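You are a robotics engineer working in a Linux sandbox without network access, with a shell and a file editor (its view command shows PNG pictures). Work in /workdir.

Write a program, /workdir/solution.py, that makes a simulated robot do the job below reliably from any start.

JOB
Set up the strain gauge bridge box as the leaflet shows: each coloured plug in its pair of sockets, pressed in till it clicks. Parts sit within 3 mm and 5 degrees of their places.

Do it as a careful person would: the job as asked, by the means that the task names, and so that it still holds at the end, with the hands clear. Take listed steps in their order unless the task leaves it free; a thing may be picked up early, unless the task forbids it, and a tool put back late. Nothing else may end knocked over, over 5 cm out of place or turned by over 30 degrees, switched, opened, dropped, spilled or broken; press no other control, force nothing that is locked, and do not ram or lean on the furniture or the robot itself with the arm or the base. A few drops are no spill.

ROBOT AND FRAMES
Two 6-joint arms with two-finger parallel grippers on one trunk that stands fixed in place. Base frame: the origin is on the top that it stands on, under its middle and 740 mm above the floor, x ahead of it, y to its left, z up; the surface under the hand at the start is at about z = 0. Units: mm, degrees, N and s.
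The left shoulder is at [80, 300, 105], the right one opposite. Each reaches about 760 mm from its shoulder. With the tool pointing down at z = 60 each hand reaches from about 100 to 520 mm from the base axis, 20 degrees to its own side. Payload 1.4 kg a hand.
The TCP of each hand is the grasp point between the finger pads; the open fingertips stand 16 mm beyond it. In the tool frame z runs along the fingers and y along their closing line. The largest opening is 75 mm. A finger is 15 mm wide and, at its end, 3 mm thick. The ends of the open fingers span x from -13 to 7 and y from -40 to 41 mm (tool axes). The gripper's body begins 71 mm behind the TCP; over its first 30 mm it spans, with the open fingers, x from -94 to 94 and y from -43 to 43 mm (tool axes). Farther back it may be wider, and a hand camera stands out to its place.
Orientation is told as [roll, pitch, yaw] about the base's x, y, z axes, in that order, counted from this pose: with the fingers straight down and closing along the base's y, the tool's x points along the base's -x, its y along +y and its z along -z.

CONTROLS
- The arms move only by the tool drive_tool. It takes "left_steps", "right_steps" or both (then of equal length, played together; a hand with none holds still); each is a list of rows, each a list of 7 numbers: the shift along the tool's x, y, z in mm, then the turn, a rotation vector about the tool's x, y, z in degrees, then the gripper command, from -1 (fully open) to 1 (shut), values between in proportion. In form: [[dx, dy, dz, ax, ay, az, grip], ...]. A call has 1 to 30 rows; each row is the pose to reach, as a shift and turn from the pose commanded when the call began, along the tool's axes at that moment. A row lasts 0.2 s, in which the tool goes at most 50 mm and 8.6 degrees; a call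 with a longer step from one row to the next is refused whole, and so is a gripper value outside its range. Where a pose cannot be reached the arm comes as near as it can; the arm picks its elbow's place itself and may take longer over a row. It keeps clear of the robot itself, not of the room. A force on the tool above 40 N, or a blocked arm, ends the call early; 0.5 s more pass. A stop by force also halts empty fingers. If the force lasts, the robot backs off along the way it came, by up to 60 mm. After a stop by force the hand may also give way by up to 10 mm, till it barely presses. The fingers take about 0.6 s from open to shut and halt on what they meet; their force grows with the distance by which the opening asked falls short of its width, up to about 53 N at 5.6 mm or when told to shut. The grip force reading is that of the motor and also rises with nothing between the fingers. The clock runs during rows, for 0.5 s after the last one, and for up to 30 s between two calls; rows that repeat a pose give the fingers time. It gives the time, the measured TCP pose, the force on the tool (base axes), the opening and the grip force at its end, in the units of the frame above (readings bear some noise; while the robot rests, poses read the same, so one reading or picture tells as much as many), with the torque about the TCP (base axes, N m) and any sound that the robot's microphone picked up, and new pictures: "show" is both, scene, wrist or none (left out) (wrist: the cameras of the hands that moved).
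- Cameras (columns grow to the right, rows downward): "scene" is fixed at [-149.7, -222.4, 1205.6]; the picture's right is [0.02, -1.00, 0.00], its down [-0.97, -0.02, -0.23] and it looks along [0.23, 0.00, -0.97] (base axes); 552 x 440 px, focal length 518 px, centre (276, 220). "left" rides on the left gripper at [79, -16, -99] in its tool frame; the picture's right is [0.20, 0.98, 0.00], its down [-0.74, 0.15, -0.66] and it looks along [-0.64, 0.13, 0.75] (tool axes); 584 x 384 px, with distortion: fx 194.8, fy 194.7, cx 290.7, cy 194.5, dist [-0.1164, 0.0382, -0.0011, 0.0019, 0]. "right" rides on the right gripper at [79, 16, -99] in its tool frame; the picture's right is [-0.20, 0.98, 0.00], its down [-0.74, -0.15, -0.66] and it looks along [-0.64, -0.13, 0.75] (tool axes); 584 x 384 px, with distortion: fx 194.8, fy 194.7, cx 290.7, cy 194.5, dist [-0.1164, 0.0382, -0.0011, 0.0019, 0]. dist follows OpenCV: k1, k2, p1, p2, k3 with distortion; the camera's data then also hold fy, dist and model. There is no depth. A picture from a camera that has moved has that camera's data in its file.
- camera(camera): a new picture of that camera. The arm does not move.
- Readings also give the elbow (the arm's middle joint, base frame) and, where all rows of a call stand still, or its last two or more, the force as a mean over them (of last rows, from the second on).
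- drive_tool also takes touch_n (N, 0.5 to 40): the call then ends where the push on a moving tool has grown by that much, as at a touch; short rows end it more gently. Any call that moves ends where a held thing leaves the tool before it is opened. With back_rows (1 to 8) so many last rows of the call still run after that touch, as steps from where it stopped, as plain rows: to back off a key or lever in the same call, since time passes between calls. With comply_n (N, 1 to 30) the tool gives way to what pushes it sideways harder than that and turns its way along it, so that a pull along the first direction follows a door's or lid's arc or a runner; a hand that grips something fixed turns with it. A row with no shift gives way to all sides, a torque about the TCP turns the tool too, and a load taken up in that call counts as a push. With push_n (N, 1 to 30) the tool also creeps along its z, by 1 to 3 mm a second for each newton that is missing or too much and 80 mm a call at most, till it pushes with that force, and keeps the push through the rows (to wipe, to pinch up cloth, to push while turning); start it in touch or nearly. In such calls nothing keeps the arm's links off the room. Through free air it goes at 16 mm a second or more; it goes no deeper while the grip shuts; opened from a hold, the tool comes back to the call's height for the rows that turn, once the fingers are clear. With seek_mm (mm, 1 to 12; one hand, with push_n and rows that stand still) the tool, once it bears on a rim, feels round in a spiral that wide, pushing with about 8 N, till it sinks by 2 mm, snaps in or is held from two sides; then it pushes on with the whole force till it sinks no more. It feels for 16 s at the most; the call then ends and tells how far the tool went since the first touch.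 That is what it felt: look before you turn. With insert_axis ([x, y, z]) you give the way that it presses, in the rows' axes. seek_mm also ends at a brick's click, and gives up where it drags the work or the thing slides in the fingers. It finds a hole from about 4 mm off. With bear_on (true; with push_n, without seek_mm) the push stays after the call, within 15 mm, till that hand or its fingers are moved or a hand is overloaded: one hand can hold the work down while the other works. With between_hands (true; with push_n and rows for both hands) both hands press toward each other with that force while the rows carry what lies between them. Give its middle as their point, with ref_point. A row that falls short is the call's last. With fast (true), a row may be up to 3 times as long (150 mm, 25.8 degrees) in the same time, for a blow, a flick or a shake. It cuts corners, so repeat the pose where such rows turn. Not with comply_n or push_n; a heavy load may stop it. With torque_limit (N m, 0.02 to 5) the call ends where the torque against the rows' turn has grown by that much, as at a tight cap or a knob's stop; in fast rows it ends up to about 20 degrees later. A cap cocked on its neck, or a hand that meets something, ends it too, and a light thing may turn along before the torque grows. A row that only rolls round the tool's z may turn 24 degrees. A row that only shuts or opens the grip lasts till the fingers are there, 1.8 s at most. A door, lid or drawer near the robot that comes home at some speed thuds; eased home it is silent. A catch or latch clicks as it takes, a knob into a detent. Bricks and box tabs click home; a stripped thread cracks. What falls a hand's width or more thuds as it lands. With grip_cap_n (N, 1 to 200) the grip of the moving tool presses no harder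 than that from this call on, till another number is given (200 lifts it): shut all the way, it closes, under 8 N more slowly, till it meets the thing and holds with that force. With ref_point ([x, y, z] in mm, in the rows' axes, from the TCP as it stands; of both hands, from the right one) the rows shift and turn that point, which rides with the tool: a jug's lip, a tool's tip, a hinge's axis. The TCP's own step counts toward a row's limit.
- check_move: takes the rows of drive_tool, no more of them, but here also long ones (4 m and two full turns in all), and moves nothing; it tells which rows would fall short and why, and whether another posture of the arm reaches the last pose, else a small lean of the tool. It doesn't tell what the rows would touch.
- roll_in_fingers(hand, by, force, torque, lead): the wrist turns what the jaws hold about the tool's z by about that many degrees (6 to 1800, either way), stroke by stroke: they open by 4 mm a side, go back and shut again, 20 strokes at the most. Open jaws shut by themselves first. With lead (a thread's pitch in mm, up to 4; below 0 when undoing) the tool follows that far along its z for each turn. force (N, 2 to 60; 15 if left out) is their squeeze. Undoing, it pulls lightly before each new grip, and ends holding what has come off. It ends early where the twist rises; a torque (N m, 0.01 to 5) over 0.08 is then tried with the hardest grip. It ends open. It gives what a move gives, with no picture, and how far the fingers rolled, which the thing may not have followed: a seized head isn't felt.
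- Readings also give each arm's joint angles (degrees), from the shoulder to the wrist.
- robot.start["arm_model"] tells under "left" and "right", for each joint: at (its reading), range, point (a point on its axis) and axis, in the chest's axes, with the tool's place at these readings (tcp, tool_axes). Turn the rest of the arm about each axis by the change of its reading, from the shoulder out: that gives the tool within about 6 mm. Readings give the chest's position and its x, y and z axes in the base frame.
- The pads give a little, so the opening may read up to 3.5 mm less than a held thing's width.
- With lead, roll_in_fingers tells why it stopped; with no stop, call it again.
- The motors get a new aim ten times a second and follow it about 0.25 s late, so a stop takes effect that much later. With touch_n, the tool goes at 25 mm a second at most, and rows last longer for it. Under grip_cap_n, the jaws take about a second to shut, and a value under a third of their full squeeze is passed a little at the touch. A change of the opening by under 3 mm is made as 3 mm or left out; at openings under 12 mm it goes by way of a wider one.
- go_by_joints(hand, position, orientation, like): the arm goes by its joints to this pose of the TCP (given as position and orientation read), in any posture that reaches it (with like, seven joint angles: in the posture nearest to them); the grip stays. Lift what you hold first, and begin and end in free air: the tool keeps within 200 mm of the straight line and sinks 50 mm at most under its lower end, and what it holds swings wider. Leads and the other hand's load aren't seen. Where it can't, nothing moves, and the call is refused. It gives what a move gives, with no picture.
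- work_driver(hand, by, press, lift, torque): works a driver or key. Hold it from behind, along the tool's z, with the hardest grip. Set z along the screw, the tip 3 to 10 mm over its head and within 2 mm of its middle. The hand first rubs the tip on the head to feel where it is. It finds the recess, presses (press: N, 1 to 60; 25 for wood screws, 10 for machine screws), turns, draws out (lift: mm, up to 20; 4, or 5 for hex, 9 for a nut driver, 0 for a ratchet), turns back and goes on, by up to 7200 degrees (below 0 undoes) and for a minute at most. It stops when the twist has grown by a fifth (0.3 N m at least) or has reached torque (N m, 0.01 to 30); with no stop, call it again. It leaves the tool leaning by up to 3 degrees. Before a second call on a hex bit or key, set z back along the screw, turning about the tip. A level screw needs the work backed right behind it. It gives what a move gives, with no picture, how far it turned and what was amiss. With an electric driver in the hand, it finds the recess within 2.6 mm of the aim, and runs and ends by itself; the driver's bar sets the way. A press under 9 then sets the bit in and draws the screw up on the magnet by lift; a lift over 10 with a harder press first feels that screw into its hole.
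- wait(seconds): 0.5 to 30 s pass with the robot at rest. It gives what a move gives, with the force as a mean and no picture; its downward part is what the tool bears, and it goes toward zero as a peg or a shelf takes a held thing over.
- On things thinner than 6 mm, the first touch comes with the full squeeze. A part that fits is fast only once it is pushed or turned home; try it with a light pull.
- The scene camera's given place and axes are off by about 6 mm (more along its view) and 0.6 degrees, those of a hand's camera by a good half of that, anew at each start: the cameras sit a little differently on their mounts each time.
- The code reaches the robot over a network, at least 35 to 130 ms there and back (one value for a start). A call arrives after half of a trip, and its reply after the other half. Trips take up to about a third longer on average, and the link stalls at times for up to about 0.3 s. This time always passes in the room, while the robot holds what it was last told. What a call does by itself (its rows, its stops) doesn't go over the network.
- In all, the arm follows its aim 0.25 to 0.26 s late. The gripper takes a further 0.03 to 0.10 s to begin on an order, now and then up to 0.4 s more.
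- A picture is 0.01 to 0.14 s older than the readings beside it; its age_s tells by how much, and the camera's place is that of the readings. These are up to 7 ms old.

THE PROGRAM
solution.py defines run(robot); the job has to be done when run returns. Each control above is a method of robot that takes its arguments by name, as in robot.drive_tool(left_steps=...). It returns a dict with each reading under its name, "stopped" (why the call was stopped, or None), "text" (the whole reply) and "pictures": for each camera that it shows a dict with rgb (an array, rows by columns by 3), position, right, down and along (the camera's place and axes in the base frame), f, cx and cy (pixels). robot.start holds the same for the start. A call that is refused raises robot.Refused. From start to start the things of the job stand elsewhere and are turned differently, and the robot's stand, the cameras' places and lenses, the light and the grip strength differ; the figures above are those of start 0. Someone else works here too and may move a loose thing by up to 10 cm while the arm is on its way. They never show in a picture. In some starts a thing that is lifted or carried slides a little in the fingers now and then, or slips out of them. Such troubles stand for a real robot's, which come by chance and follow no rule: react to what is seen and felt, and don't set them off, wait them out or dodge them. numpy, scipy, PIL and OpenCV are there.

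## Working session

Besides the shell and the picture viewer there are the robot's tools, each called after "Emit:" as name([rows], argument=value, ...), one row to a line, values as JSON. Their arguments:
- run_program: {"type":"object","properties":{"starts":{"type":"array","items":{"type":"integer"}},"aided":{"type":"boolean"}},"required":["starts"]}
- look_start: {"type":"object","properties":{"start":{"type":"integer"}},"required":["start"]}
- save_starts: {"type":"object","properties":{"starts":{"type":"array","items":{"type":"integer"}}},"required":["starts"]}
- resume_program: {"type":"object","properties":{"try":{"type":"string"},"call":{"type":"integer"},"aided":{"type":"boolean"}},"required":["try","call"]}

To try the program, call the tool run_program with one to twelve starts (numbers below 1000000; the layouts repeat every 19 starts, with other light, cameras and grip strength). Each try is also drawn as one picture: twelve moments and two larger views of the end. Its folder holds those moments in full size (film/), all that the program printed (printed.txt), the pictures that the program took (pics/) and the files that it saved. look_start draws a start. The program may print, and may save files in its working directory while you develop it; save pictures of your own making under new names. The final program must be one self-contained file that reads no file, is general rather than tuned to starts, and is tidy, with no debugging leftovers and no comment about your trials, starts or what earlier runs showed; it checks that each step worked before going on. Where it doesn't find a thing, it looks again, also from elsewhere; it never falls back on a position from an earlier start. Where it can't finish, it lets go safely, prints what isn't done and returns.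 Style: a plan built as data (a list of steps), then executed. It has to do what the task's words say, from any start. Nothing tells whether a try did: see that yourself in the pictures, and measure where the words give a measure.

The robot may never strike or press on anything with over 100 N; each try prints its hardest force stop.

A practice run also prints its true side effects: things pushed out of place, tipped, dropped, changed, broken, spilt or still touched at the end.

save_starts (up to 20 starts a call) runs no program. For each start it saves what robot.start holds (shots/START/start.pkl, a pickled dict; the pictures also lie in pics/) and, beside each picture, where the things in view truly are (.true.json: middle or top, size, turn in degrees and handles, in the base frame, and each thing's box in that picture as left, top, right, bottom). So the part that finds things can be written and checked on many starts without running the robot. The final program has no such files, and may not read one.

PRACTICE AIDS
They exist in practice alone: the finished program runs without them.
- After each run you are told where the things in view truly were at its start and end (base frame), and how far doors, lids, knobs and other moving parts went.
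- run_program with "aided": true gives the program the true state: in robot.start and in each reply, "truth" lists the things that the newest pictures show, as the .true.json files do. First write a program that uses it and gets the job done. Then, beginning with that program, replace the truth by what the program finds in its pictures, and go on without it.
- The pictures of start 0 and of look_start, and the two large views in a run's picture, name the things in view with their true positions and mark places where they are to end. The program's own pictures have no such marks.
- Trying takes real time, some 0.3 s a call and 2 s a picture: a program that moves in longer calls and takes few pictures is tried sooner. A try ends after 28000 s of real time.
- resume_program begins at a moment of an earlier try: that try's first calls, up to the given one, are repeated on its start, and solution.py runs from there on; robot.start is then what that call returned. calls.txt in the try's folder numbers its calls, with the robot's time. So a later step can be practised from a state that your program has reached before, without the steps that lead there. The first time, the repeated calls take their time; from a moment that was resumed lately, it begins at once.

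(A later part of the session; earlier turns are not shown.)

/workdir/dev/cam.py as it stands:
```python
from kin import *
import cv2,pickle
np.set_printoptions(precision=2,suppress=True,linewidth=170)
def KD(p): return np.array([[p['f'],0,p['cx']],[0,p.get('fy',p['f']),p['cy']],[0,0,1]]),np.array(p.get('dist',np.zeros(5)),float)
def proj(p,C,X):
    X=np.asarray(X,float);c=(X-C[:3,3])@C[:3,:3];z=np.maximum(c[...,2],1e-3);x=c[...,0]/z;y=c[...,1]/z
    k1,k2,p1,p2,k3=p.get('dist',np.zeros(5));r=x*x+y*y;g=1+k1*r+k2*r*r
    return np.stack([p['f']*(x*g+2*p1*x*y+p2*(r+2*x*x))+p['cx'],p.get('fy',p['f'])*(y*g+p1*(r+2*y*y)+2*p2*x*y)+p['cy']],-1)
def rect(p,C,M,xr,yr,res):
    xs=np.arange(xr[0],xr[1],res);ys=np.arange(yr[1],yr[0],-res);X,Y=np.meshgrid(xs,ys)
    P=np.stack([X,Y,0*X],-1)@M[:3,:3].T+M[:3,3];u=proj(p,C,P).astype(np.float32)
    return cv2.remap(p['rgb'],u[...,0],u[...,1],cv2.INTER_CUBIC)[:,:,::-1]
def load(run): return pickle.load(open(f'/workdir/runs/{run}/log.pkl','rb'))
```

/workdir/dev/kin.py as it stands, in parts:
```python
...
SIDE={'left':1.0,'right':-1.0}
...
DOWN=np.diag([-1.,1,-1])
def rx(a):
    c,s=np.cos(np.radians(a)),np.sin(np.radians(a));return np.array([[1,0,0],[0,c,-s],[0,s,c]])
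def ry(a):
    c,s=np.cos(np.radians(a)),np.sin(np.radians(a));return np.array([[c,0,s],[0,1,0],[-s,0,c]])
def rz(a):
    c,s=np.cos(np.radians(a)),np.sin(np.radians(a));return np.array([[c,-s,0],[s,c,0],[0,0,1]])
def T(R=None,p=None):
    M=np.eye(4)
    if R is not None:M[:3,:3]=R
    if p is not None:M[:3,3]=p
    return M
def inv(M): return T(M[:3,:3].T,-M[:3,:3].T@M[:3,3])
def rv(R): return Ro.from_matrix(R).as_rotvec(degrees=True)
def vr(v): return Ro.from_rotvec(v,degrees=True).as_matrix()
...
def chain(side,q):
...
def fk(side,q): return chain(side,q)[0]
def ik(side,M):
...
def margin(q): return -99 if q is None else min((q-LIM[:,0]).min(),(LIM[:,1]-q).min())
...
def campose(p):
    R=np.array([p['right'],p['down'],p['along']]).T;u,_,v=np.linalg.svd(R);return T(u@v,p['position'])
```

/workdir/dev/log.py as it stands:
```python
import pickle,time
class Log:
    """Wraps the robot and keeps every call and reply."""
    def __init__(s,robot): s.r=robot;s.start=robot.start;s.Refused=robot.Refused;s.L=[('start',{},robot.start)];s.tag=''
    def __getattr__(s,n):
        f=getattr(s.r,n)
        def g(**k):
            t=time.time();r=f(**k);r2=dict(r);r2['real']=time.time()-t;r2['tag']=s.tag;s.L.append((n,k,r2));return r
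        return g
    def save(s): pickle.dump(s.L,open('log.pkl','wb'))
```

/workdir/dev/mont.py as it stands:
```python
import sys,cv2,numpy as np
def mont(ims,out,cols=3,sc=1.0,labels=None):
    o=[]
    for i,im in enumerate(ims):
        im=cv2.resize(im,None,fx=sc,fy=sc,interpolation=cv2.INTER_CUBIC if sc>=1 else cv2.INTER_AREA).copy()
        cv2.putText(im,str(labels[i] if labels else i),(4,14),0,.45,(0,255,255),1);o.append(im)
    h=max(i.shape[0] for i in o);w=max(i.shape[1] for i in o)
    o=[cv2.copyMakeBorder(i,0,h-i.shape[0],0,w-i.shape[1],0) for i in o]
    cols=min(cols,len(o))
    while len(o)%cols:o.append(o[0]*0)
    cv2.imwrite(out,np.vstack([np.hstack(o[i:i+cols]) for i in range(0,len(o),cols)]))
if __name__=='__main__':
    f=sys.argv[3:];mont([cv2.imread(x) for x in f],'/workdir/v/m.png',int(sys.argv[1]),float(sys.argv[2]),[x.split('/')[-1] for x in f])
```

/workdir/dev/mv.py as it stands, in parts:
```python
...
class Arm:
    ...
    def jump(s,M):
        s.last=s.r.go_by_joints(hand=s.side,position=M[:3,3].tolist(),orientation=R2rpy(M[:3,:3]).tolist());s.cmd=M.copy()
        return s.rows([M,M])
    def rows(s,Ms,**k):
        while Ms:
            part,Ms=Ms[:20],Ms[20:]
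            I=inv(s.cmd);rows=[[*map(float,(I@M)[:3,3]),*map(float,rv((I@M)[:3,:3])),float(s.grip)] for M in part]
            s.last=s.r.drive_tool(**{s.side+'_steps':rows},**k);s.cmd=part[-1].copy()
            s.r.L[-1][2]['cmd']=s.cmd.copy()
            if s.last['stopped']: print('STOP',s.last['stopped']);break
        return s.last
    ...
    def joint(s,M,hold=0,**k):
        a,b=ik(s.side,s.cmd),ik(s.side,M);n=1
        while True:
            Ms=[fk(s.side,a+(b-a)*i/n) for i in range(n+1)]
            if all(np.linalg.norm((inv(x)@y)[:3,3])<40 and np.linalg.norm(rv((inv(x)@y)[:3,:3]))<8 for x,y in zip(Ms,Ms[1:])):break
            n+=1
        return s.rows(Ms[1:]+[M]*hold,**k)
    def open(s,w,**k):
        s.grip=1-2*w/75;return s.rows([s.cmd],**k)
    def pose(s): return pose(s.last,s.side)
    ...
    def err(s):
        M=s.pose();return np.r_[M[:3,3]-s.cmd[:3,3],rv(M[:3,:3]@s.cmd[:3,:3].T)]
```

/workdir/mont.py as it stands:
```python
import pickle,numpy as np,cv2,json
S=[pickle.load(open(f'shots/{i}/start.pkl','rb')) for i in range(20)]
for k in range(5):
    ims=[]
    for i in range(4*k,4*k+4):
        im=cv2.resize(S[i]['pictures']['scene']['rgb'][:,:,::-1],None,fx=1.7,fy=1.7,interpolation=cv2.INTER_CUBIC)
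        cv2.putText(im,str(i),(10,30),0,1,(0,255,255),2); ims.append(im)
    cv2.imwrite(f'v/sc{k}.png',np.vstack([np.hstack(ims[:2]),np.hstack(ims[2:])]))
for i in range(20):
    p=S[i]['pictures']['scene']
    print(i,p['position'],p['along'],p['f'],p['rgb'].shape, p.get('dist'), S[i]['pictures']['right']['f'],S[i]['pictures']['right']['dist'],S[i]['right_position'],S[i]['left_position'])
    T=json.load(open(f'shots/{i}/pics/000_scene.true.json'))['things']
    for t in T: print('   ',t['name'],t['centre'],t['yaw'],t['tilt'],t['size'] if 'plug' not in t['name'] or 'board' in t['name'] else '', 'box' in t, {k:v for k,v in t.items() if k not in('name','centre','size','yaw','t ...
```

```bash
cd /workdir
cat > dev/box.py <<'E'
from cam import *
from scipy.optimize import least_squares
ROWS=(36.,-6.,-48.);COLS=(-84.,-28.,28.,84.)
SOCK=np.array([[c+d,r,0] for r in ROWS for c in COLS for d in(-9.5,9.5)])
def ap(M,X): return np.asarray(X,float)@M[:3,:3].T+M[:3,3]
def tw(v): return T(vr(v[3:]),v[:3])
_r={}
def rays(p,ss=1):
    k=(p['f'],ss)
    if k not in _r:
        h,w=p['rgb'].shape[:2];u=np.stack(np.meshgrid((np.arange(w*ss)+.5)/ss-.5,(np.arange(h*ss)+.5)/ss-.5),-1)
        K,D=KD(p);n=cv2.undistortPointsIter(u.reshape(-1,1,2),K,D,None,None,(3,40,1e-6)).reshape(h*ss,w*ss,2)
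        _r[k]=np.dstack([n,np.ones(n.shape[:2])]).astype(np.float32)
    return _r[k]
def ringval(r): return np.select([r<2,r<3.8,r<5.6],[40,160,55],200).astype(np.float32)
def texture():
    x,y=np.meshgrid(np.arange(-125,125,.125),np.arange(-75,75,.125))
    r=np.min([np.hypot(x-s[0],y-s[1]) for s in SOCK],0);t=ringval(r)
    for row in ROWS:
        for c in(-56,0,56): t[(abs(x-c)<11)&(abs(y-row)<.45)]=55
    return cv2.GaussianBlur(t,(0,0),1.5)
TEX=texture()
def render(p,C):
    d=rays(p,2)@C[:3,:3].T.astype(np.float32);t=-C[2,3]/np.minimum(d[...,2],-1e-3)
    u=((C[0,3]+t*d[...,0]+125)*8).astype(np.float32);v=((C[1,3]+t*d[...,1]+75)*8).astype(np.float32)
    im=cv2.remap(TEX,u,v,cv2.INTER_LINEAR,borderValue=200)
    return cv2.GaussianBlur(cv2.resize(im,None,fx=.5,fy=.5,interpolation=cv2.INTER_AREA),(0,0),.7)
def pnp(p,C,X,U,w=.01):
    s=least_squares(lambda v:np.r_[(proj(p,C@tw(v),X)-U).ravel(),v*w],np.zeros(6),loss='soft_l1',f_scale=.3)
    return C@tw(s.x),np.linalg.norm(s.fun[:-6].reshape(-1,2),axis=1)
CIRC=np.c_[np.cos(np.arange(12)*np.pi/6),np.sin(np.arange(12)*np.pi/6),np.zeros(12)]
def measure(p,C,rad):
    g=p['rgb'][...,1].astype(np.float32);m=render(p,C);h,w=g.shape;out=[]
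    for i,s in enumerate(SOCK):
        if ap(inv(C),s)[2]<25: continue
        u=proj(p,C,s+7*CIRC);x0,y0=np.floor(u.min(0)).astype(int);x1,y1=np.ceil(u.max(0)).astype(int)+1
        if x0<rad or y0<rad or x1>w-rad or y1>h-rad or cv2.contourArea(u.astype(np.float32))<40: continue
        c=cv2.matchTemplate(g[y0-rad:y1+rad,x0-rad:x1+rad],m[y0:y1,x0:x1],cv2.TM_CCOEFF_NORMED)
        _,v,_,(x,y)=cv2.minMaxLoc(c)
        if v<.75 or min(x,y)==0 or max(x,y)==2*rad: continue
        dx=.5*(c[y,x-1]-c[y,x+1])/(c[y,x-1]-2*v+c[y,x+1]);dy=.5*(c[y-1,x]-c[y+1,x])/(c[y-1,x]-2*v+c[y+1,x])
        out.append([i,*(proj(p,C,s)+[x+dx-rad,y+dy-rad]),v])
    return np.array(out).reshape(-1,4)
def coarse(p,C):
    res=.6;im=rect(p,C,np.eye(4),(-170,170),(-120,120),res).astype(np.float32)
    k=np.arange(-12,13)*res;t=cv2.GaussianBlur(ringval(np.hypot(*np.meshgrid(k,k))),(0,0),1.5)
    c=cv2.matchTemplate(im[...,1].copy(),t,cv2.TM_CCOEFF_NORMED)
    y,x=np.nonzero((c>.55)&(c==cv2.dilate(c,np.ones((17,17)))))
    P=np.c_[-170+(x+12)*res,120-(y+12)*res][:200]
    if len(P)<6:return None
    z=P@[1,1j];S=SOCK[:,:2]@[1,1j];best=(0,)
    for a in z:
        for b in z:
            k=(b-a)/56
            if abs(k-1)>.25: continue
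            for s in S[abs(S-a)<40]:
                Q=a+(S-s)*k
                for it in range(3):
                    D=abs(Q[:,None]-z);ok=D.min(1)<(6,4,3)[it]
                    if ok.sum()<6 or len(set(SOCK[ok,1]))<2: break
                    A=np.c_[SOCK[:,:2],np.ones(24)];Q=A@np.linalg.lstsq(A[ok],z[D.argmin(1)][ok],rcond=None)[0]
                else:
                    sc=ok.sum()-abs((Q-S).mean())/30
                    if sc>best[0]:best=(sc,ok,D.argmin(1))
    if best[0]<6:return None
    _,ok,j=best
    return pnp(p,C,SOCK[ok],proj(p,C,np.c_[P[j[ok]],np.zeros(ok.sum())]))[0]
def track(p,C):
    C=coarse(p,C)
    if C is None:return None
    for rad in(3,2,2):
        o=measure(p,C,rad)
        if len(o)<6:return None
        C,e=pnp(p,C,SOCK[o[:,0].astype(int)],o[:,1:3])
    return C,o,e
def boxpose(r):
    b=[t for t in r['truth'] if t['name']=='bridge box'][0];return T(rz(b['yaw']),[*b['centre'][:2],48])@T(None,[3,0,0])
E
cat > t.py <<'E'
import sys;sys.path.insert(0,'dev')
from box import *
import time
for run in ('004_start9','004_start4','004_start15'):
  L=load(run);B=boxpose(L[0][2]);out=[];t=time.time();bad=0
  for i,(n,k,r) in enumerate(L):
    if 'right' in r.get('pictures',{}):
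        p=r['pictures']['right'];x=track(p,inv(B)@campose(p))
        if x is None: bad+=1;continue
        C,o,e=x;out.append((i,pose(r,'right'),campose(p),B@C,o))
        D=B@C@inv(campose(p))
        if i%12==0 and i<70:print(i,len(o),e.mean().round(2),e.max().round(2),(B@C)[:3,3]-p['position'],rv(D[:3,:3]))
  print(run,bad,len(out),time.time()-t);pickle.dump(out,open(f'runs/{run}/trk.pkl','wb'))
E
python3 t.py
```

```text
Traceback (most recent call last):
  File "/workdir/t.py", line 10, in <module>
    C,o,e=x;out.append((i,pose(r,'right'),campose(p),B@C,o))
                          ~~~~^^^^^^^^^^^
  File "/workdir/dev/kin.py", line 50, in pose
    def pose(r,side): return T(rpy2R(r[side+'_orientation']),r[side+'_position'])
                                     ~^^^^^^^^^^^^^^^^^^^^^
KeyError: 'right_orientation'
```

```bash
cd /workdir; head -1 runs/004_start9/printed.txt; sed -i "s/if 'right' in r.get('pictures',{}):/if 'right' in r.get('pictures',{}) and n!='camera':/" t.py; python3 t.py
```

```text
dict_keys(['stopped', 'text', 'taken', 'truth', 'pictures'])
12 19 0.08 0.2 [-10.49  -4.3   -2.61] [ 1.87 -0.52 -2.39]
24 24 0.06 0.15 [-3.71  2.5   3.43] [ 0.3  -0.9  -3.25]
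36 24 0.06 0.14 [-8.15 -1.37  2.65] [ 0.93 -0.55 -3.33]
48 21 0.07 0.17 [ 1.79 -0.11  6.03] [ 0.32 -0.24 -3.11]
60 24 0.09 0.24 [-5.8   1.61  2.87] [ 0.54 -0.75 -2.91]
004_start9 1 119 10.482283115386963
12 20 0.1 0.23 [  7.41 -10.72  -3.56] [-2.16  2.64 -1.52]
24 24 0.08 0.51 [ 7.15 -2.02  0.19] [ 0.13  3.27 -1.92]
36 23 0.07 0.19 [ 2.41 -3.75 -1.33] [ 0.45  3.51 -1.86]
48 21 0.09 0.17 [11.76 -4.01 -0.33] [ 0.92  3.37 -1.45]
60 23 0.09 0.2 [ 5.95 -3.38 -0.2 ] [-0.21  3.49 -1.49]
004_start4 1 119 10.413860559463501
12 20 0.1 0.33 [-8.67  5.82  2.45] [ 1.21 -3.69  0.46]
24 17 0.13 0.33 [-3.89 -8.76  2.25] [-3.49 -1.69  1.32]
36 22 0.06 0.13 [-3.33  1.71  3.76] [-1.13 -3.4  -0.42]
48 24 0.08 0.22 [-1.92 -4.05  6.06] [-2.5  -2.96 -0.06]
60 21 0.07 0.19 [-4.01 -2.1  -1.27] [-3.65 -1.66  0.55]
004_start15 1 120 10.518413066864014
```

```bash
cd /workdir; cat > t.py <<'E'
import sys;sys.path.insert(0,'dev')
from box import *
def grav(side,q):
    M,P,A=chain(side,q)
    ms=[(1,1.4,(P[1]+P[2])/2),(2,1.0,(P[2]+P[3])/2),(3,.45,P[3]),(4,.4,P[4]),(5,.7,ap(M,[-44,0,-100]))]
    return np.array([sum(m*9.81e-3*np.cross(c-P[j],[0,0,-1])@A[j] for l,m,c in ms if l>=j) for j in range(6)])
for run in ('004_start9','004_start4','004_start15'):
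  D=pickle.load(open(f'runs/{run}/trk.pkl','rb'));L=load(run)
  Q=np.array([ik('right',d[1]) for d in D]);G=np.array([grav('right',q) for q in Q])
  Xs=np.array([inv(d[1])@d[2] for d in D]);X=Xs[0]
  print(run,'mount sd',Xs[:,:3,3].std(0),Xs[:,:3,3].mean(0))
  n=50
  dq=np.sign(np.diff(Q,axis=0,prepend=Q[:1]))
  def res(v,use,idx):
    o=[]
    for i in idx:
      q=Q[i]+v[:6]+use[0]*v[12:18]*G[i]+use[1]*v[18:24]*dq[i]+use[2]*v[24:30]*(Q[i]-Q[:n].mean(0))/100+use[3]*v[36:42]*np.tanh(G[i]/.05)
      C=tw(v[30:36])@fk('right',q)@X@tw(v[6:12]);E=D[i][3]
      pt=ap(inv(X),[0,0,0])
      o.append(np.r_[ap(C,pt)-ap(E,pt),3*rv(C[:3,:3]@E[:3,:3].T)])
    return np.array(o)
  for use in ((0,0,0,0),(1,0,0,0),(1,1,0,0),(1,0,1,0),(1,1,1,1)):
    s=least_squares(lambda v:np.r_[res(v,use,range(1,n)).ravel(),v*.05],np.zeros(42),loss='soft_l1')
    e=res(s.x,use,range(1,n));print(use,np.median(abs(e),0)*1.48/[1,1,1,3,3,3],abs(e).max(0))
    if sum(use) in(1,4):print(s.x.reshape(-1,6))
  if run=='004_start9':
    e=res(s.x,(1,0,1,1),range(len(D)-66,len(D)))/[1,1,1,3,3,3]
    for j in range(6):
      A=chain('right',Q[-1])[2][j];print(j,e[11*j:11*j+11,3:]@A)
E
python3 t.py
```

```text
004_start9 mount sd [0.14 0.17 0.16] [  77.97   15.66 -100.32]
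(0, 0, 0, 0) [0.53 0.52 0.27 0.1  0.12 0.21] [1.2  1.17 1.21 0.69 1.58 1.13]
(1, 0, 0, 0) [0.44 0.35 0.22 0.08 0.13 0.22] [1.36 0.98 1.1  0.67 1.89 1.13]
[[-0.22 -0.07  0.15 -0.52 -0.39  2.65]
 [ 0.73  0.75 -6.68 -0.29 -0.1   0.5 ]
 [ 0.    0.03  0.04  0.48  0.21  1.55]
 [ 0.   -0.    0.   -0.    0.   -0.  ]
 [-0.    0.    0.   -0.    0.   -0.  ]
 [ 1.46 -6.92 -3.76 -0.24 -0.73  0.21]
 [ 0.    0.    0.    0.    0.    0.  ]]
(1, 1, 0, 0) [0.3  0.29 0.22 0.08 0.09 0.05] [1.22 0.9  0.81 0.74 1.63 0.72]
(1, 0, 1, 0) [0.44 0.35 0.24 0.08 0.1  0.09] [1.2  0.93 0.82 0.67 1.45 1.13]
(1, 1, 1, 1) [0.23 0.21 0.23 0.08 0.08 0.05] [1.09 0.69 0.79 0.68 1.21 0.56]
[[-0.36  0.92 -0.2  -0.41 -0.41  2.63]
 [ 0.72  0.79 -6.79 -0.38 -0.07  0.51]
 [ 0.   -0.16  0.13  0.08  0.88  0.29]
 [-0.15 -0.   -0.   -0.02 -0.05 -0.04]
 [-0.16  2.36 -0.15 -0.24  0.21  0.01]
 [ 1.46 -6.45 -3.59 -0.05 -1.    0.31]
 [ 0.    0.04 -0.2   0.11  0.05  6.05]]
0 [ 0.13  0.23  0.23 -0.04 -0.14 -0.06 -0.09 -0.07 -0.06  0.16  0.27]
1 [-0.13  0.07 -0.11 -0.14 -0.07 -0.07 -0.13 -0.08 -0.14 -0.11 -0.08]
2 [-0.08 -0.09 -0.03 -0.07 -0.04 -0.01 -0.04 -0.2  -0.11 -0.09 -0.01]
3 [-0.13 -0.1   0.01 -0.08 -0.06 -0.04 -0.07 -0.1  -0.11 -0.06 -0.04]
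4 [-0.04 -0.05 -0.05 -0.14 -0.14 -0.19 -0.19 -0.19 -0.16 -0.08 -0.1 ]
5 [-0.04 -0.04 -0.16 -0.07  0.01 -0.1   0.05  0.05 -0.07 -0.04 -0.18]
004_start4 mount sd [0.14 0.15 0.18] [  77.95   15.65 -100.35]
(0, 0, 0, 0) [0.54 0.49 0.28 0.11 0.14 0.22] [1.2  0.93 0.75 0.85 1.01 1.08]
(1, 0, 0, 0) [0.44 0.39 0.25 0.11 0.14 0.22] [1.29 0.9  0.68 0.79 0.96 1.08]
[[-3.08  0.25 -0.16  3.21 -2.05  1.74]
 [ 0.95 -2.83  2.04 -0.12  0.49 -0.15]
 [-0.    0.02  0.01  0.51  0.53  1.45]
 [ 0.    0.    0.   -0.    0.    0.  ]
 [ 0.   -0.    0.   -0.   -0.   -0.  ]
 [ 3.2  -9.01 -6.58 -0.29 -0.71  2.5 ]
 [ 0.    0.    0.    0.    0.    0.  ]]
(1, 1, 0, 0) [0.36 0.36 0.23 0.09 0.13 0.05] [1.39 0.9  0.42 0.7  1.04 0.62]
(1, 0, 1, 0) [0.43 0.41 0.27 0.1  0.13 0.13] [1.34 0.91 0.5  0.72 0.98 1.  ]
(1, 1, 1, 1) [0.27 0.28 0.29 0.1  0.13 0.04] [1.1  0.87 0.37 0.8  1.13 0.69]
[[-3.16  1.26 -0.39  3.34 -2.    1.72]
 [ 0.94 -2.77  1.88 -0.19  0.5  -0.14]
 [-0.   -0.17  0.11  0.06 -1.43  0.24]
 [-0.13 -0.   -0.01 -0.02 -0.04 -0.05]
 [-0.16  2.52 -0.05 -0.2  -1.47  0.04]
 [ 3.19 -8.68 -6.81 -0.17 -0.89  2.55]
 [-0.   -0.01 -0.39  0.12  0.07  4.89]]
004_start15 mount sd [0.16 0.18 0.16] [ 80.34  16.16 -98.23]
(0, 0, 0, 0) [0.52 0.48 0.28 0.14 0.21 0.23] [1.53 1.87 1.46 2.22 1.65 2.73]
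(1, 0, 0, 0) [0.49 0.29 0.26 0.14 0.18 0.23] [1.43 1.85 1.03 2.04 1.58 2.72]
[[ 1.94 -0.25 -1.52 -1.8   3.22  0.36]
 [ 0.31  5.7  -5.34  0.07  0.32  0.03]
 [ 0.    0.06  0.26  0.33  0.29  1.44]
 [-0.   -0.    0.   -0.    0.    0.  ]
 [ 0.    0.    0.    0.    0.   -0.  ]
 [-0.49 -0.27 -2.28 -0.24 -0.42 -1.  ]
 [ 0.    0.    0.    0.    0.    0.  ]]
(1, 1, 0, 0) [0.42 0.32 0.37 0.11 0.15 0.13] [1.19 1.39 1.02 1.66 1.48 1.83]
(1, 0, 1, 0) [0.47 0.26 0.23 0.11 0.17 0.17] [1.43 1.84 0.88 1.82 1.39 1.93]
(1, 1, 1, 1) [0.4  0.19 0.22 0.11 0.13 0.11] [1.15 1.31 0.89 1.46 1.61 1.7 ]
[[ 1.76  0.45 -0.76 -1.78  3.23  0.38]
 [ 0.33  5.75 -5.4  -0.02  0.36  0.01]
 [-0.   -0.11  0.27  0.05  1.28  0.16]
 [-0.18 -0.03  0.01  0.   -0.08 -0.09]
 [-0.2   1.84 -0.37 -0.59  0.52 -0.03]
 [-0.56  0.44 -1.34  0.03 -0.73 -0.85]
 [ 0.    0.17 -0.76  0.1   0.11  3.37]]
```

```bash
cd /workdir; cat >> dev/kin.py <<'E'
def grav(side,q):
    M,P,A=chain(side,q)
    ms=[(1,1.4,(P[1]+P[2])/2),(2,1.0,(P[2]+P[3])/2),(3,.45,P[3]),(4,.4,P[4]),(5,.7,M[:3,:3]@[-34,0,-100]+M[:3,3])]
    return np.array([sum(m*9.81e-3*np.cross(c-P[j],[0,0,-1])@A[j] for l,m,c in ms if l>=j) for j in range(6)])
E
cat > t.py <<'E'
import sys;sys.path.insert(0,'dev')
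from box import *
# socket grid + intrinsics check
DD=[pickle.load(open(f'runs/{run}/trk.pkl','rb')) for run in ('004_start9','004_start4','004_start15')]
for run,D in zip(('004_start9','004_start4','004_start15'),DD):
  L=load(run);B=boxpose(L[0][2]);p=L[0][2]['pictures']['right']
  V=[d for d in D[:50] if len(d[4])>=18][:20]
  def r2(v):
    pp=dict(p);pp['f']+=v[0];pp['fy']+=v[1];pp['cx']+=v[2];pp['cy']+=v[3];pp['dist']=p['dist']+np.r_[v[4:8],0]/100
    S=SOCK*[1,1+v[8]/42,1]+np.c_[np.tile([-.5,.5],12)*v[9],np.zeros((24,2))]
    return np.concatenate([(proj(pp,inv(B)@d[3]@tw(v[10+6*i:16+6*i]),S[d[4][:,0].astype(int)])-d[4][:,1:3]).ravel() for i,d in enumerate(V)])
  s=least_squares(r2,np.zeros(10+6*len(V)),loss='soft_l1',f_scale=.2);print(run,'intr',s.x[:10],s.fun.std())
  D=[d for d in D[:50]]
  Q=np.array([ik('right',d[1]) for d in D]);G=np.array([grav('right',q) for q in Q]);X=inv(D[0][1])@D[0][2]
  dq=np.sign(np.diff(Q,axis=0,prepend=Q[:1]));idx=[i for i in range(1,50) if len(D[i][4])>=14]
  def res(v,use):
    o=[]
    for i in idx:
      q=Q[i]+v[:6]+use[0]*v[12:18]*G[i]+use[1]*v[18:24]*dq[i]+use[3]*v[24:30]*np.tanh(G[i]/.01)*[0,0,0,1,1,1]
      C=T(vr(np.r_[use[2]*v[34:36],0]),[60,-300,105])@T(None,[-60,300,-105])@fk('right',q)@X@tw(v[6:12]);E=B@T(rz(v[33]),v[30:33])@inv(B)@D[i][3]
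      pt=ap(inv(E),B[:3,3])
      o.append(np.r_[ap(C,pt)-ap(E,pt),3*rv(C[:3,:3]@E[:3,:3].T)])
    return np.array(o)
  for use in ((0,0,0,0),(1,1,0,0),(0,1,0,1),(1,1,0,1),(1,1,1,1)):
    w=np.ones(36)*.05;w[33]=2;w[11]=1
    s=least_squares(lambda v:np.r_[res(v,use).ravel(),v*w],np.zeros(36),loss='soft_l1')
    e=res(s.x,use);print(use,np.median(abs(e),0)*1.48/[1,1,1,3,3,3],s.x[30:],s.x[:6])
    if sum(use) in(3,):print(s.x.reshape(-1,6)[1:5])
E
python3 t.py
```

```text
004_start9 intr [-0.2  -0.39 -0.7  -0.46 -0.01  0.02  0.01 -0.01 -0.01 -0.03] 0.059020943133685076
(0, 0, 0, 0) [0.66 0.77 0.42 0.25 0.28 0.2 ] [-4.34 -0.62  2.86  0.03  0.    0.  ] [-0.4  -0.47  0.21 -0.22 -0.16  2.72]
(1, 1, 0, 0) [0.56 0.55 0.39 0.22 0.21 0.1 ] [-4.26 -0.12  3.52  0.01  0.    0.  ] [-0.47 -0.39 -0.13 -0.35 -0.16  2.7 ]
(0, 1, 0, 1) [0.43 0.53 0.47 0.24 0.22 0.1 ] [-4.5  -0.09  2.1   0.02  0.    0.  ] [-0.44 -0.31  0.24 -0.39 -0.18  2.72]
(1, 1, 0, 1) [0.59 0.52 0.36 0.26 0.18 0.11] [-4.36 -0.04  2.66  0.01  0.    0.  ] [-0.45 -0.34  0.33 -0.59 -0.15  2.72]
[[ 0.59  1.96 -8.27 -0.37  0.22  0.  ]
 [-0.    0.01  0.02 -0.19 -1.48  0.63]
 [-0.18 -0.02  0.   -0.04 -0.09 -0.04]
 [-0.   -0.   -0.    0.08  0.1  -0.  ]]
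(1, 1, 1, 1) [0.18 0.17 0.18 0.07 0.1  0.05] [-5.89 -1.34  2.43 -0.02 -0.1  -0.94] [-0.07  0.12 -0.13 -0.36 -0.39  3.31]
004_start4 intr [-0.44 -0.51 -0.61 -1.16  0.17 -0.05  0.01 -0.    0.   -0.03] 0.0656080736763087
(0, 0, 0, 0) [0.72 0.72 0.34 0.27 0.27 0.21] [ -3.46 -14.06   6.05   0.01   0.     0.  ] [-1.04 -0.12 -0.31  3.59 -1.79  0.93]
(1, 1, 0, 0) [0.57 0.46 0.35 0.28 0.22 0.11] [ -3.64 -13.51   5.87   0.     0.     0.  ] [-1.06  0.04 -0.37  3.45 -1.79  0.93]
(0, 1, 0, 1) [0.49 0.51 0.34 0.25 0.24 0.1 ] [ -3.76 -13.59   4.42   0.01   0.     0.  ] [-1.03  0.03 -0.16  3.27 -1.79  0.95]
(1, 1, 0, 1) [0.5  0.49 0.38 0.27 0.19 0.1 ] [ -3.74 -13.4    4.79   0.     0.     0.  ] [-1.04  0.1   0.16  3.17 -1.78  0.94]
[[ 2.68 -2.16  0.77 -0.17  0.23 -0.02]
 [-0.   -0.01 -0.04 -0.14 -0.97  1.22]
 [-0.16 -0.02  0.   -0.05 -0.08 -0.04]
 [-0.   -0.   -0.    0.11  0.08 -0.02]]
(1, 1, 1, 1) [0.21 0.25 0.19 0.09 0.13 0.04] [ -5.25 -14.94   4.94  -0.03  -0.17  -0.87] [-0.63  0.47 -0.06  3.33 -2.04  1.55]
004_start15 intr [-0.33 -0.41 -0.43 -1.29 -0.02  0.06 -0.02  0.03 -0.01 -0.02] 0.06541779824679282
(0, 0, 0, 0) [0.58 0.73 0.42 0.19 0.24 0.24] [0.64 6.64 1.31 0.04 0.   0.  ] [ 0.74 -0.34 -0.02 -1.83  3.42  0.05]
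(1, 1, 0, 0) [0.53 0.42 0.38 0.19 0.25 0.18] [0.69 7.01 0.99 0.03 0.   0.  ] [ 0.7  -0.53 -2.11 -1.93  3.44  0.07]
(0, 1, 0, 1) [0.36 0.46 0.48 0.2  0.21 0.16] [ 0.52  7.27 -1.26  0.04  0.    0.  ] [ 0.7  -0.21  0.32 -2.33  3.42  0.08]
(1, 1, 0, 1) [0.48 0.36 0.37 0.17 0.23 0.16] [0.69 7.19 0.36 0.02 0.   0.  ] [ 0.71 -0.49 -1.76 -2.09  3.46  0.1 ]
[[ 0.8   6.65 -6.47  0.05  0.35 -0.  ]
 [-0.    0.08  0.37 -0.24 -0.79 -5.6 ]
 [-0.18 -0.06  0.01 -0.01 -0.09 -0.1 ]
 [-0.   -0.   -0.    0.11  0.09  0.17]]
(1, 1, 1, 1) [0.36 0.25 0.39 0.11 0.13 0.12] [-0.51  6.57 -0.73  0.01  0.01 -0.76] [ 0.96  0.04 -1.91 -1.92  3.25  0.45]
```

```bash
cd /workdir
cat > solution.py <<'E'
import sys;sys.path.insert(0,'/workdir/dev')
from mv import *
from log import Log
def run(robot):
    r=Log(robot);rng=np.random.default_rng(2)
    b=[t for t in robot.start['truth'] if t['name']=='bridge box'][0]
    A={s:Arm(r,s) for s in SIDE}
    def go(a,M,**k):
        x=a.joint(M,**k)
        if any('out of reach' in k for k in x) or abs(a.err()).max()>8:
            print('cut',[v for k,v in x.items() if 'out of reach' in k],ik(a.side,M));a.jump(a.pose())
        return x
    home={s:fk(s,[-20,-10,90,75,90,0]) for s in SIDE}
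    for s,a in A.items():
        a.jump(a.cmd@T(None,[50,0,-15]));go(a,home[s])
    for s,a in A.items():
        Ms=[]
        while len(Ms)<22:
            az=np.degrees(np.arctan2(b['centre'][1]-300*SIDE[s],b['centre'][0]-60))
            R=rz(az)@ry(-rng.uniform(-5,50))@rx(rng.uniform(-30,30))@DOWN@rz(rng.uniform(-115,115))
            tgt=np.r_[b['centre'][:2]+rng.uniform(-70,70,2),48];d=R@[-.35,.1*SIDE[s],.93]
            if d[2]>-.6: continue
            p=tgt-d*rng.uniform(180,300)-R@[79,-16*SIDE[s],-99]
            M=T(R,p);q=ik(s,M)
            if p[2]<115 or margin(q)<4 or p[0]>340 or np.hypot(*p[:2])<230 or q[2]>125: continue
            Ms.append(M)
        Ms.sort(key=lambda M:ik(s,M)[5]);r.tag='cal'
        for M in Ms: go(a,M,hold=1,show='wrist')
        r.tag='finger'
        go(a,T(rz(az)@ry(-12)@DOWN,[b['centre'][0]-10,b['centre'][1]+(70 if s=='left' else 0),95]))
        for w in (75,55,34,16,0,75):
            a.open(w);a.rows([a.cmd],show='wrist')
        r.tag=''
        go(a,T(None,[0,0,50])@a.cmd);go(a,home[s])
    r.tag='geo'
    L,R=A['left'],A['right']
    R.open(34)
    go(L,T(rz(-65)@ry(-50)@DOWN,[250,60,300]))
    for roll in(-115,-75,-35,0,35,75,115):
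        go(R,T(rz(40)@DOWN@rz(roll),[270,-110,150])@T(None,[44,0,0]),hold=1)
        L.rows([L.cmd],show='wrist')
    R.open(75)
    for roll in(115,35,-60):
        go(R,T(rz(40)@DOWN@rz(roll),[270,-110,150])@T(None,[44,0,0]),hold=1)
        L.rows([L.cmd],show='wrist')
    r.save()
E
python3 - <<'E'
import sys;sys.path.insert(0,'/workdir/dev')
from cam import *
M=T(rz(-65)@ry(-50)@DOWN,[250,60,300]);print(ik('left',M),M@[79,-16,-99,1],M@[0,0,16,1]);print(chain('right',ik('right',T(rz(40)@DOWN,[270,-110,150])@T(None,[44,0,0])))[1]);print(fk('left',[-20,-10,90,75,90,0]))
E
```

```text
[ 45.4  -17.35  89.32  59.72  75.11 -12.89] [181.99 167.99 303.12   1.  ] [255.18  48.89 289.72   1.  ]
[[  60.   -300.    105.  ]
 [  74.83 -286.58  105.  ]
 [  83.67 -278.58  368.73]
 [ 270.03 -109.97  390.3 ]
 [ 270.03 -109.97  316.3 ]
 [ 270.03 -109.97  316.3 ]]
[[ -0.85  -0.34   0.4  310.58]
 [ -0.31   0.94   0.14 391.2 ]
 [ -0.42   0.    -0.91 230.22]
 [  0.     0.     0.     1.  ]]
```

Emit:
run_program(starts=[6,13,16], aided=true)

```text
start 6: the program ran to its end; ended at 162 s after 105 calls; force stops 0; side effects: none; picture: runs/005_start6/film.png
truly, at the start (base frame, mm): bridge box middle [248.0, -145.0, 24.0], turned -88.0 degrees; black link plug middle [288.0, 50.0, 31.0], turned -94.0 degrees; blue dummy plug middle [293.0, -363.0, 31.0], turned -92.0 degrees; yellow shunt plug middle [229.0, 80.0, 14.0], turned 177.0 degrees; white gain plug middle [381.0, -79.0, 8.0], turned -143.0 degrees; black link plug middle [399.0, -320.0, 13.0], turned 124.0 degrees; green dummy plug middle [190.0, 33.0, 14.0], turned -136.0 degrees; red shunt plug middle [380.0, -429.0, 14.0], turned -69.0 degrees; orange gain plug middle [292.0, 122.0, 31.0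], turned -94.0 degrees; black link plug middle [373.0, 27.0, 14.0], turned -2.0 degrees; red shunt plug middle [291.0, -435.0, 31.0], turned -92.0 degrees; white gain plug middle [200.0, -315.0, 13.0], turned -77.0 degrees; resistor board middle [290.0, -399.0, 11.0], turned -92.0 degrees; leaflet middle [582.0, -154.0, 133.0], turned -92.0 degrees; plug board middle [288.0, 86.0, 11.0], turned -94.0 degrees
truly, at the end (base frame, mm): bridge box middle [248.0, -145.0, 24.0], turned -88.0 degrees; black link plug middle [288.0, 50.0, 31.0], turned -94.0 degrees; blue dummy plug middle [293.0, -363.0, 31.0], turned -92.0 degrees; yellow shunt plug middle [229.0, 80.0, 14.0], turned 177.0 degrees; white gain plug middle [381.0, -79.0, 8.0], turned -143.0 degrees; black link plug middle [399.0, -320.0, 13.0], turned 124.0 degrees; green dummy plug middle [190.0, 33.0, 14.0], turned -136.0 degrees; red shunt plug middle [380.0, -429.0, 14.0], turned -69.0 degrees; orange gain plug middle [292.0, 122.0, 31.0], turned -94.0 degrees; black link plug middle [373.0, 27.0, 14.0], turned -2.0 degrees; white gain plug middle [200.0, -315.0, 13.0], turned -77.0 degrees; plug board middle [288.0, 86.0, 11.0], turned -94.0 degrees; resistor board middle [290.0, -399.0, 11.0], turned -92.0 degrees; leaflet middle [582.0, -154.0, 133.0], turned -92.0 degrees

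start 13: the program ran to its end; ended at 162 s after 106 calls; force stops 0; side effects: none; picture: runs/005_start13/film.png
truly, at the start (base frame, mm): bridge box middle [276.0, -71.0, 24.0], turned -90.0 degrees; black link plug middle [312.0, 154.0, 31.0], turned -90.0 degrees; blue dummy plug middle [312.0, -264.0, 31.0], turned -90.0 degrees; yellow shunt plug middle [194.0, 121.0, 12.0], turned 13.0 degrees; white gain plug middle [247.0, 359.0, 8.0], turned 86.0 degrees; black link plug middle [163.0, -239.0, 8.0], turned 75.0 degrees; green dummy plug middle [408.0, 182.0, 14.0], turned 67.0 degrees; red shunt plug middle [368.0, -390.0, 11.0], turned -109.0 degrees; orange gain plug middle [312.0, 226.0, 31.0], turned -90.0 degrees; black link plug middle [420.0, 24.0, 8.0], turned 72.0 degrees; red shunt plug middle [312.0, -336.0, 31.0], turned -90.0 degrees; white gain plug middle [367.0, -304.0, 14.0], turned -6.0 degrees; resistor board middle [310.0, -300.0, 11.0], turned -90.0 degrees; plug board middle [310.0, 190.0, 11.0], turned -90.0 degrees; leaflet middle [589.0, -69.0, 133.0], turned -90.0 degrees
truly, at the end (base frame, mm): bridge box middle [276.0, -71.0, 24.0], turned -90.0 degrees; black link plug middle [312.0, 154.0, 31.0], turned -90.0 degrees; blue dummy plug middle [312.0, -264.0, 31.0], turned -90.0 degrees; yellow shunt plug middle [194.0, 121.0, 12.0], turned 13.0 degrees; white gain plug middle [247.0, 359.0, 8.0], turned 86.0 degrees; black link plug middle [163.0, -239.0, 8.0], turned 75.0 degrees; green dummy plug middle [408.0, 182.0, 14.0], turned 67.0 degrees; red shunt plug middle [368.0, -390.0, 11.0], turned -109.0 degrees; orange gain plug middle [312.0, 226.0, 31.0], turned -90.0 degrees; black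 link plug middle [420.0, 24.0, 8.0], turned 72.0 degrees; red shunt plug middle [312.0, -336.0, 31.0], turned -90.0 degrees; white gain plug middle [367.0, -304.0, 14.0], turned -6.0 degrees; resistor board middle [310.0, -300.0, 11.0], turned -90.0 degrees; leaflet middle [589.0, -69.0, 133.0], turned -90.0 degrees; plug board middle [310.0, 190.0, 11.0], turned -90.0 degrees

start 16: the program ran to its end; ended at 164 s after 106 calls; force stops 0; side effects: none; picture: runs/005_start16/film.png
truly, at the start (base frame, mm): bridge box middle [258.0, -44.0, 24.0], turned -83.0 degrees; black link plug middle [312.0, 154.0, 31.0], turned -90.0 degrees; blue dummy plug middle [312.0, -264.0, 31.0], turned -90.0 degrees; yellow shunt plug middle [570.0, 206.0, 8.0], turned -46.0 degrees; white gain plug middle [394.0, 41.0, 8.0], turned 133.0 degrees; black link plug middle [201.0, -375.0, 13.0], turned -154.0 degrees; green dummy plug middle [37.0, 121.0, 8.0], turned -62.0 degrees; red shunt plug middle [206.0, -234.0, 14.0], turned -4.0 degrees; orange gain plug middle [312.0, 226.0, 31.0], turned -90.0 degrees; black link plug middle [495.0, 214.0, 8.0], turned -2.0 degrees; red shunt plug middle [312.0, -336.0, 31.0], turned -90.0 degrees; white gain plug middle [313.0, -454.0, 8.0], turned -151.0 degrees; resistor board middle [310.0, -300.0, 11.0], turned -90.0 degrees; plug board middle [310.0, 190.0, 11.0], turned -90.0 degrees; leaflet middle [550.0, -55.0, 133.0], turned -90.0 degrees
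truly, at the end (base frame, mm): bridge box middle [258.0, -44.0, 24.0], turned -83.0 degrees; black link plug middle [312.0, 154.0, 31.0], turned -90.0 degrees; blue dummy plug middle [312.0, -264.0, 31.0], turned -90.0 degrees; yellow shunt plug middle [570.0, 206.0, 8.0], turned -46.0 degrees; white gain plug middle [394.0, 41.0, 8.0], turned 133.0 degrees; black link plug middle [201.0, -375.0, 13.0], turned -154.0 degrees; green dummy plug middle [37.0, 121.0, 8.0], turned -62.0 degrees; red shunt plug middle [206.0, -234.0, 14.0], turned -4.0 degrees; orange gain plug middle [312.0, 226.0, 31.0], turned -90.0 degrees; black link plug middle [495.0, 214.0, 8.0], turned -2.0 degrees; red shunt plug middle [312.0, -336.0, 31.0], turned -90.0 degrees; white gain plug middle [313.0, -454.0, 8.0], turned -151.0 degrees; resistor board middle [310.0, -300.0, 11.0], turned -90.0 degrees; leaflet middle [550.0, -55.0, 133.0], turned -90.0 degrees; plug board middle [310.0, 190.0, 11.0], turned -90.0 degrees
```

```bash
cd /workdir; python3 - <<'E'
s=open('dev/cam.py').read()
s=s.replace("def load(run): return pickle.load(open(f'/workdir/runs/{run}/log.pkl','rb'))","""def load(run):
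    L=pickle.load(open(f'/workdir/runs/{run}/log.pkl','rb'))
    for n,k,r in L:
        for p in r.get('pictures',{}).values(): p['cx']-=.5;p['cy']-=.5
    return L""")
open('dev/cam.py','w').write(s)
E
cat > dev/cal0.py <<'E'
import sys;sys.path.insert(0,'/workdir/dev')
from box import *
def getdata(run,side,n=99):
    L=load(run);B=boxpose(L[0][2]);out=[];prev=None;play=np.zeros(6)
    for i,(nm,k,r) in enumerate(L):
        if nm=='camera':continue
        q=ik(side,pose(r,side))
        if prev is not None: play=np.clip(play+(q-prev)/.2,-1,1)
        prev=q
        if side in r.get('pictures',{}) and (r.get('tag')=='cal' or run[:3]=='004' and 0<i<54):
            p=r['pictures'][side];x=track(p,inv(B)@campose(p))
            if x and len(x[1])>=12: out.append(dict(q=q,C=x[0],o=x[1],X=inv(pose(r,side))@campose(p),play=play.copy(),G=grav(side,q),p=p))
    return B,out
def model(side,v,q,play=0,G=0):
    o=T(None,[60,300*SIDE[side],0])
    return o@tw(v[12:18])@inv(o)@fk(side,q+v[:6]+v[18:24]*play+v[24:30]*G+v[30:36]*np.tanh(G/.01))
if __name__=='__main__':
  res_all={}
  for run,side in [(f'004_start{s}','right') for s in(9,4,15)]+[(f'005_start{s}',d) for s in(6,13,16) for d in SIDE]:
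    B,D=getdata(run,side);X=D[0]['X']
    def res(v):
      o=[]
      for d in D:
        C=model(side,v,d['q'],d['play'],d['G'])@X@tw(v[6:12]);E=B@d['C'];pt=ap(inv(E),B[:3,3])
        o.append(np.r_[ap(C,pt)-ap(E,pt),3*rv(C[:3,:3]@E[:3,:3].T)])
      return np.array(o)
    w=.3/np.r_[[.1,3,3,3,3,3],[5,5,5,.5,.5,.5],[15,15,15,1,1,2],[.2]*6,[.01,.1,.1,.3,.3,.3],[.001]*3,[.2]*3]
    s=least_squares(lambda v:np.r_[res(v).ravel(),v*w],np.zeros(36),loss='soft_l1',f_scale=.5)
    e=res(s.x);print(run,side,len(D),np.median(abs(e),0)*1.48/[1,1,1,3,3,3]);v=s.x.reshape(-1,6)
    Xn=X@tw(v[1]);print('  q',v[0],'mount',Xn[:3,3],rv(Xn[:3,:3]),'base',v[2]);print('  play',v[3],'sag',v[4],'gpl',v[5][3:])
    res_all[run,side]=(s.x,Xn,B)
  pickle.dump(res_all,open('/workdir/dev/cal0.pkl','wb'))
E
python3 dev/cal0.py
```

```text
004_start9 right 49 [0.21 0.12 0.18 0.07 0.09 0.04]
  q [-0.    0.08  0.06 -0.49 -0.39  3.08] mount [  81.7    16.24 -106.09] [-29.75 -36.51  96.92] base [ 2.95 -6.29 -2.06 -0.12 -0.9  -0.04]
  play [-0.16 -0.01 -0.01 -0.03 -0.05 -0.03] sag [0.   0.04 0.06 0.21 0.19 0.06] gpl [0.07 0.07 0.03]
004_start4 right 49 [0.21 0.22 0.18 0.07 0.1  0.05]
  q [-0.    0.4  -0.04  3.19 -2.04  1.37] mount [ 78.18  17.38 -97.58] [-29.61 -35.99  96.86] base [16.3  -5.82 -4.53 -0.2  -0.8  -0.6 ]
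  play [-0.14 -0.01 -0.01 -0.03 -0.04 -0.04] sag [ 0.    0.02 -0.01  0.15  0.39  0.05] gpl [0.1  0.05 0.01]
004_start15 right 50 [0.36 0.23 0.28 0.1  0.13 0.15]
  q [ 0.   -0.01 -1.4  -2.03  3.26  0.25] mount [  79.79   16.71 -105.09] [-29.54 -35.94  96.9 ] base [-5.36 -0.71  0.8  -0.02 -0.69  0.92]
  play [-0.16 -0.05 -0.    0.01 -0.08 -0.09] sag [-0.    0.09  0.28  0.2   0.53 -0.05] gpl [0.09 0.07 0.07]
005_start6 left 23 [0.32 0.22 0.16 0.06 0.06 0.08]
  q [-0.    0.56 -0.8  -1.39  0.07  6.22] mount [  80.13  -16.87 -100.24] [-34.36 -27.88  74.71] base [-5.12 -0.34 -2.66  0.04 -1.43  0.35]
  play [-0.11 -0.02  0.01 -0.   -0.07 -0.06] sag [-0.    0.05  0.15  0.15  0.44 -0.03] gpl [-0.01  0.09  0.  ]
005_start6 right 22 [0.18 0.18 0.17 0.08 0.07 0.05]
  q [ 0.    0.27 -0.41 -0.62 -0.16 -3.86] mount [  80.65   14.93 -102.14] [-29.3  -36.44  96.61] base [ 1.05 -2.75 -3.49 -0.15 -0.84  0.37]
  play [-0.17 -0.   -0.01 -0.04 -0.04 -0.07] sag [ 0.    0.02  0.04  0.26 -0.01 -0.01] gpl [ 0.    0.08 -0.  ]
005_start13 left 23 [0.44 0.25 0.14 0.09 0.07 0.03]
  q [-0.   -0.01 -0.66 -4.16  0.01 -1.2 ] mount [  79.14  -16.18 -102.82] [-34.8  -28.29  74.73] base [-16.7   -3.76   0.88   0.07  -0.51   0.17]
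  play [-0.13 -0.01 -0.   -0.02 -0.08 -0.03] sag [-0.    0.04  0.12  0.1   0.1  -0.02] gpl [-0.02  0.09  0.01]
005_start13 right 23 [0.21 0.28 0.15 0.07 0.09 0.04]
  q [ 0.    0.32 -0.2  -1.09  0.9   1.97] mount [ 84.27  15.74 -99.78] [-29.59 -36.54  96.84] base [ 1.29 -3.12 -1.64 -0.   -1.24  0.34]
  play [-0.14 -0.01 -0.02 -0.02 -0.06 -0.07] sag [-0.    0.06  0.1   0.23  0.4   0.01] gpl [0.03 0.07 0.06]
005_start16 left 23 [0.18 0.09 0.25 0.06 0.08 0.05]
  q [ 0.    0.06 -1.09  1.73 -0.32  0.66] mount [  77.83  -20.25 -104.77] [-34.3  -28.24  74.69] base [11.73 -1.24 -3.31 -0.02 -0.65 -0.23]
  play [-0.14 -0.01  0.01  0.01 -0.06 -0.02] sag [0.   0.05 0.17 0.2  0.34 0.01] gpl [0.09 0.06 0.02]
005_start16 right 23 [0.2  0.09 0.15 0.08 0.08 0.04]
  q [-0.   -0.54 -0.45  3.49  0.14  0.47] mount [  80.27   17.22 -104.4 ] [-29.71 -36.37  96.78] base [14.15 -1.95 -5.39 -0.21 -0.16 -0.32]
  play [-0.14 -0.01 -0.01 -0.02 -0.02 -0.01] sag [0.   0.05 0.05 0.27 0.48 0.02] gpl [0.07 0.05 0.06]
```

```bash
cd /workdir; cat > t.py <<'E'
import sys;sys.path.insert(0,'dev')
from cal0 import *
from mont import mont
CAL=pickle.load(open('dev/cal0.pkl','rb'))
run='005_start16';L=load(run)
def tp(r,side): q=ik(side,pose(r,side));return model(side,CAL[run,side][0],q,0,grav(side,q))
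ims=[]
for n,k,r in L:
    if r.get('tag')=='geo' and 'left' in r['pictures']:
        p=r['pictures']['left'];C=tp(r,'left')@CAL[run,'left'][1];M=tp(r,'right')
        d=ap(inv(M),C[:3,3])-[-20,0,0];a=np.degrees(np.arctan2(d[1],d[0]));print(d,a)
        a=round(a/90)*90
        F=M@T(rz(a-90)@rx(-90))
        im=rect(p,C,F,(-130,130),(-30,290),.7).copy()
        for x in range(-120,130,20):
            for y in range(-20,290,20): cv2.circle(im,(int((x+130)/.7),int((290-y)/.7)),2 if x%100==0 and y%100==0 else 1,(0,0,255),-1)
        cv2.putText(im,str(a)+' right='+str((rz(a-90)[:,0]).round()),(30,14),0,.5,(0,255,255),1);ims.append(im)
mont(ims,'v/m.png',5)
E
python3 t.py
```

```text
[-242.16 -213.48 -164.07] -138.6016323445115
[-327.92  -25.64 -164.89] -175.52887365488212
[-273.73  175.64 -164.91] 147.31387556427032
[-128.06  286.67 -165.21] 114.07046984994025
[  54.8   294.49 -165.21] 79.45883506866562
[ 225.2   175.53 -165.63] 37.93485984160238
[ 279.66  -27.39 -166.63] -5.593596919532113
[ 279.72  -27.72 -166.79] -5.659037882488948
[  57.36  293.45 -166.01] 78.93935101928086
[-323.17   56.25 -164.72] 170.12573452644028
```

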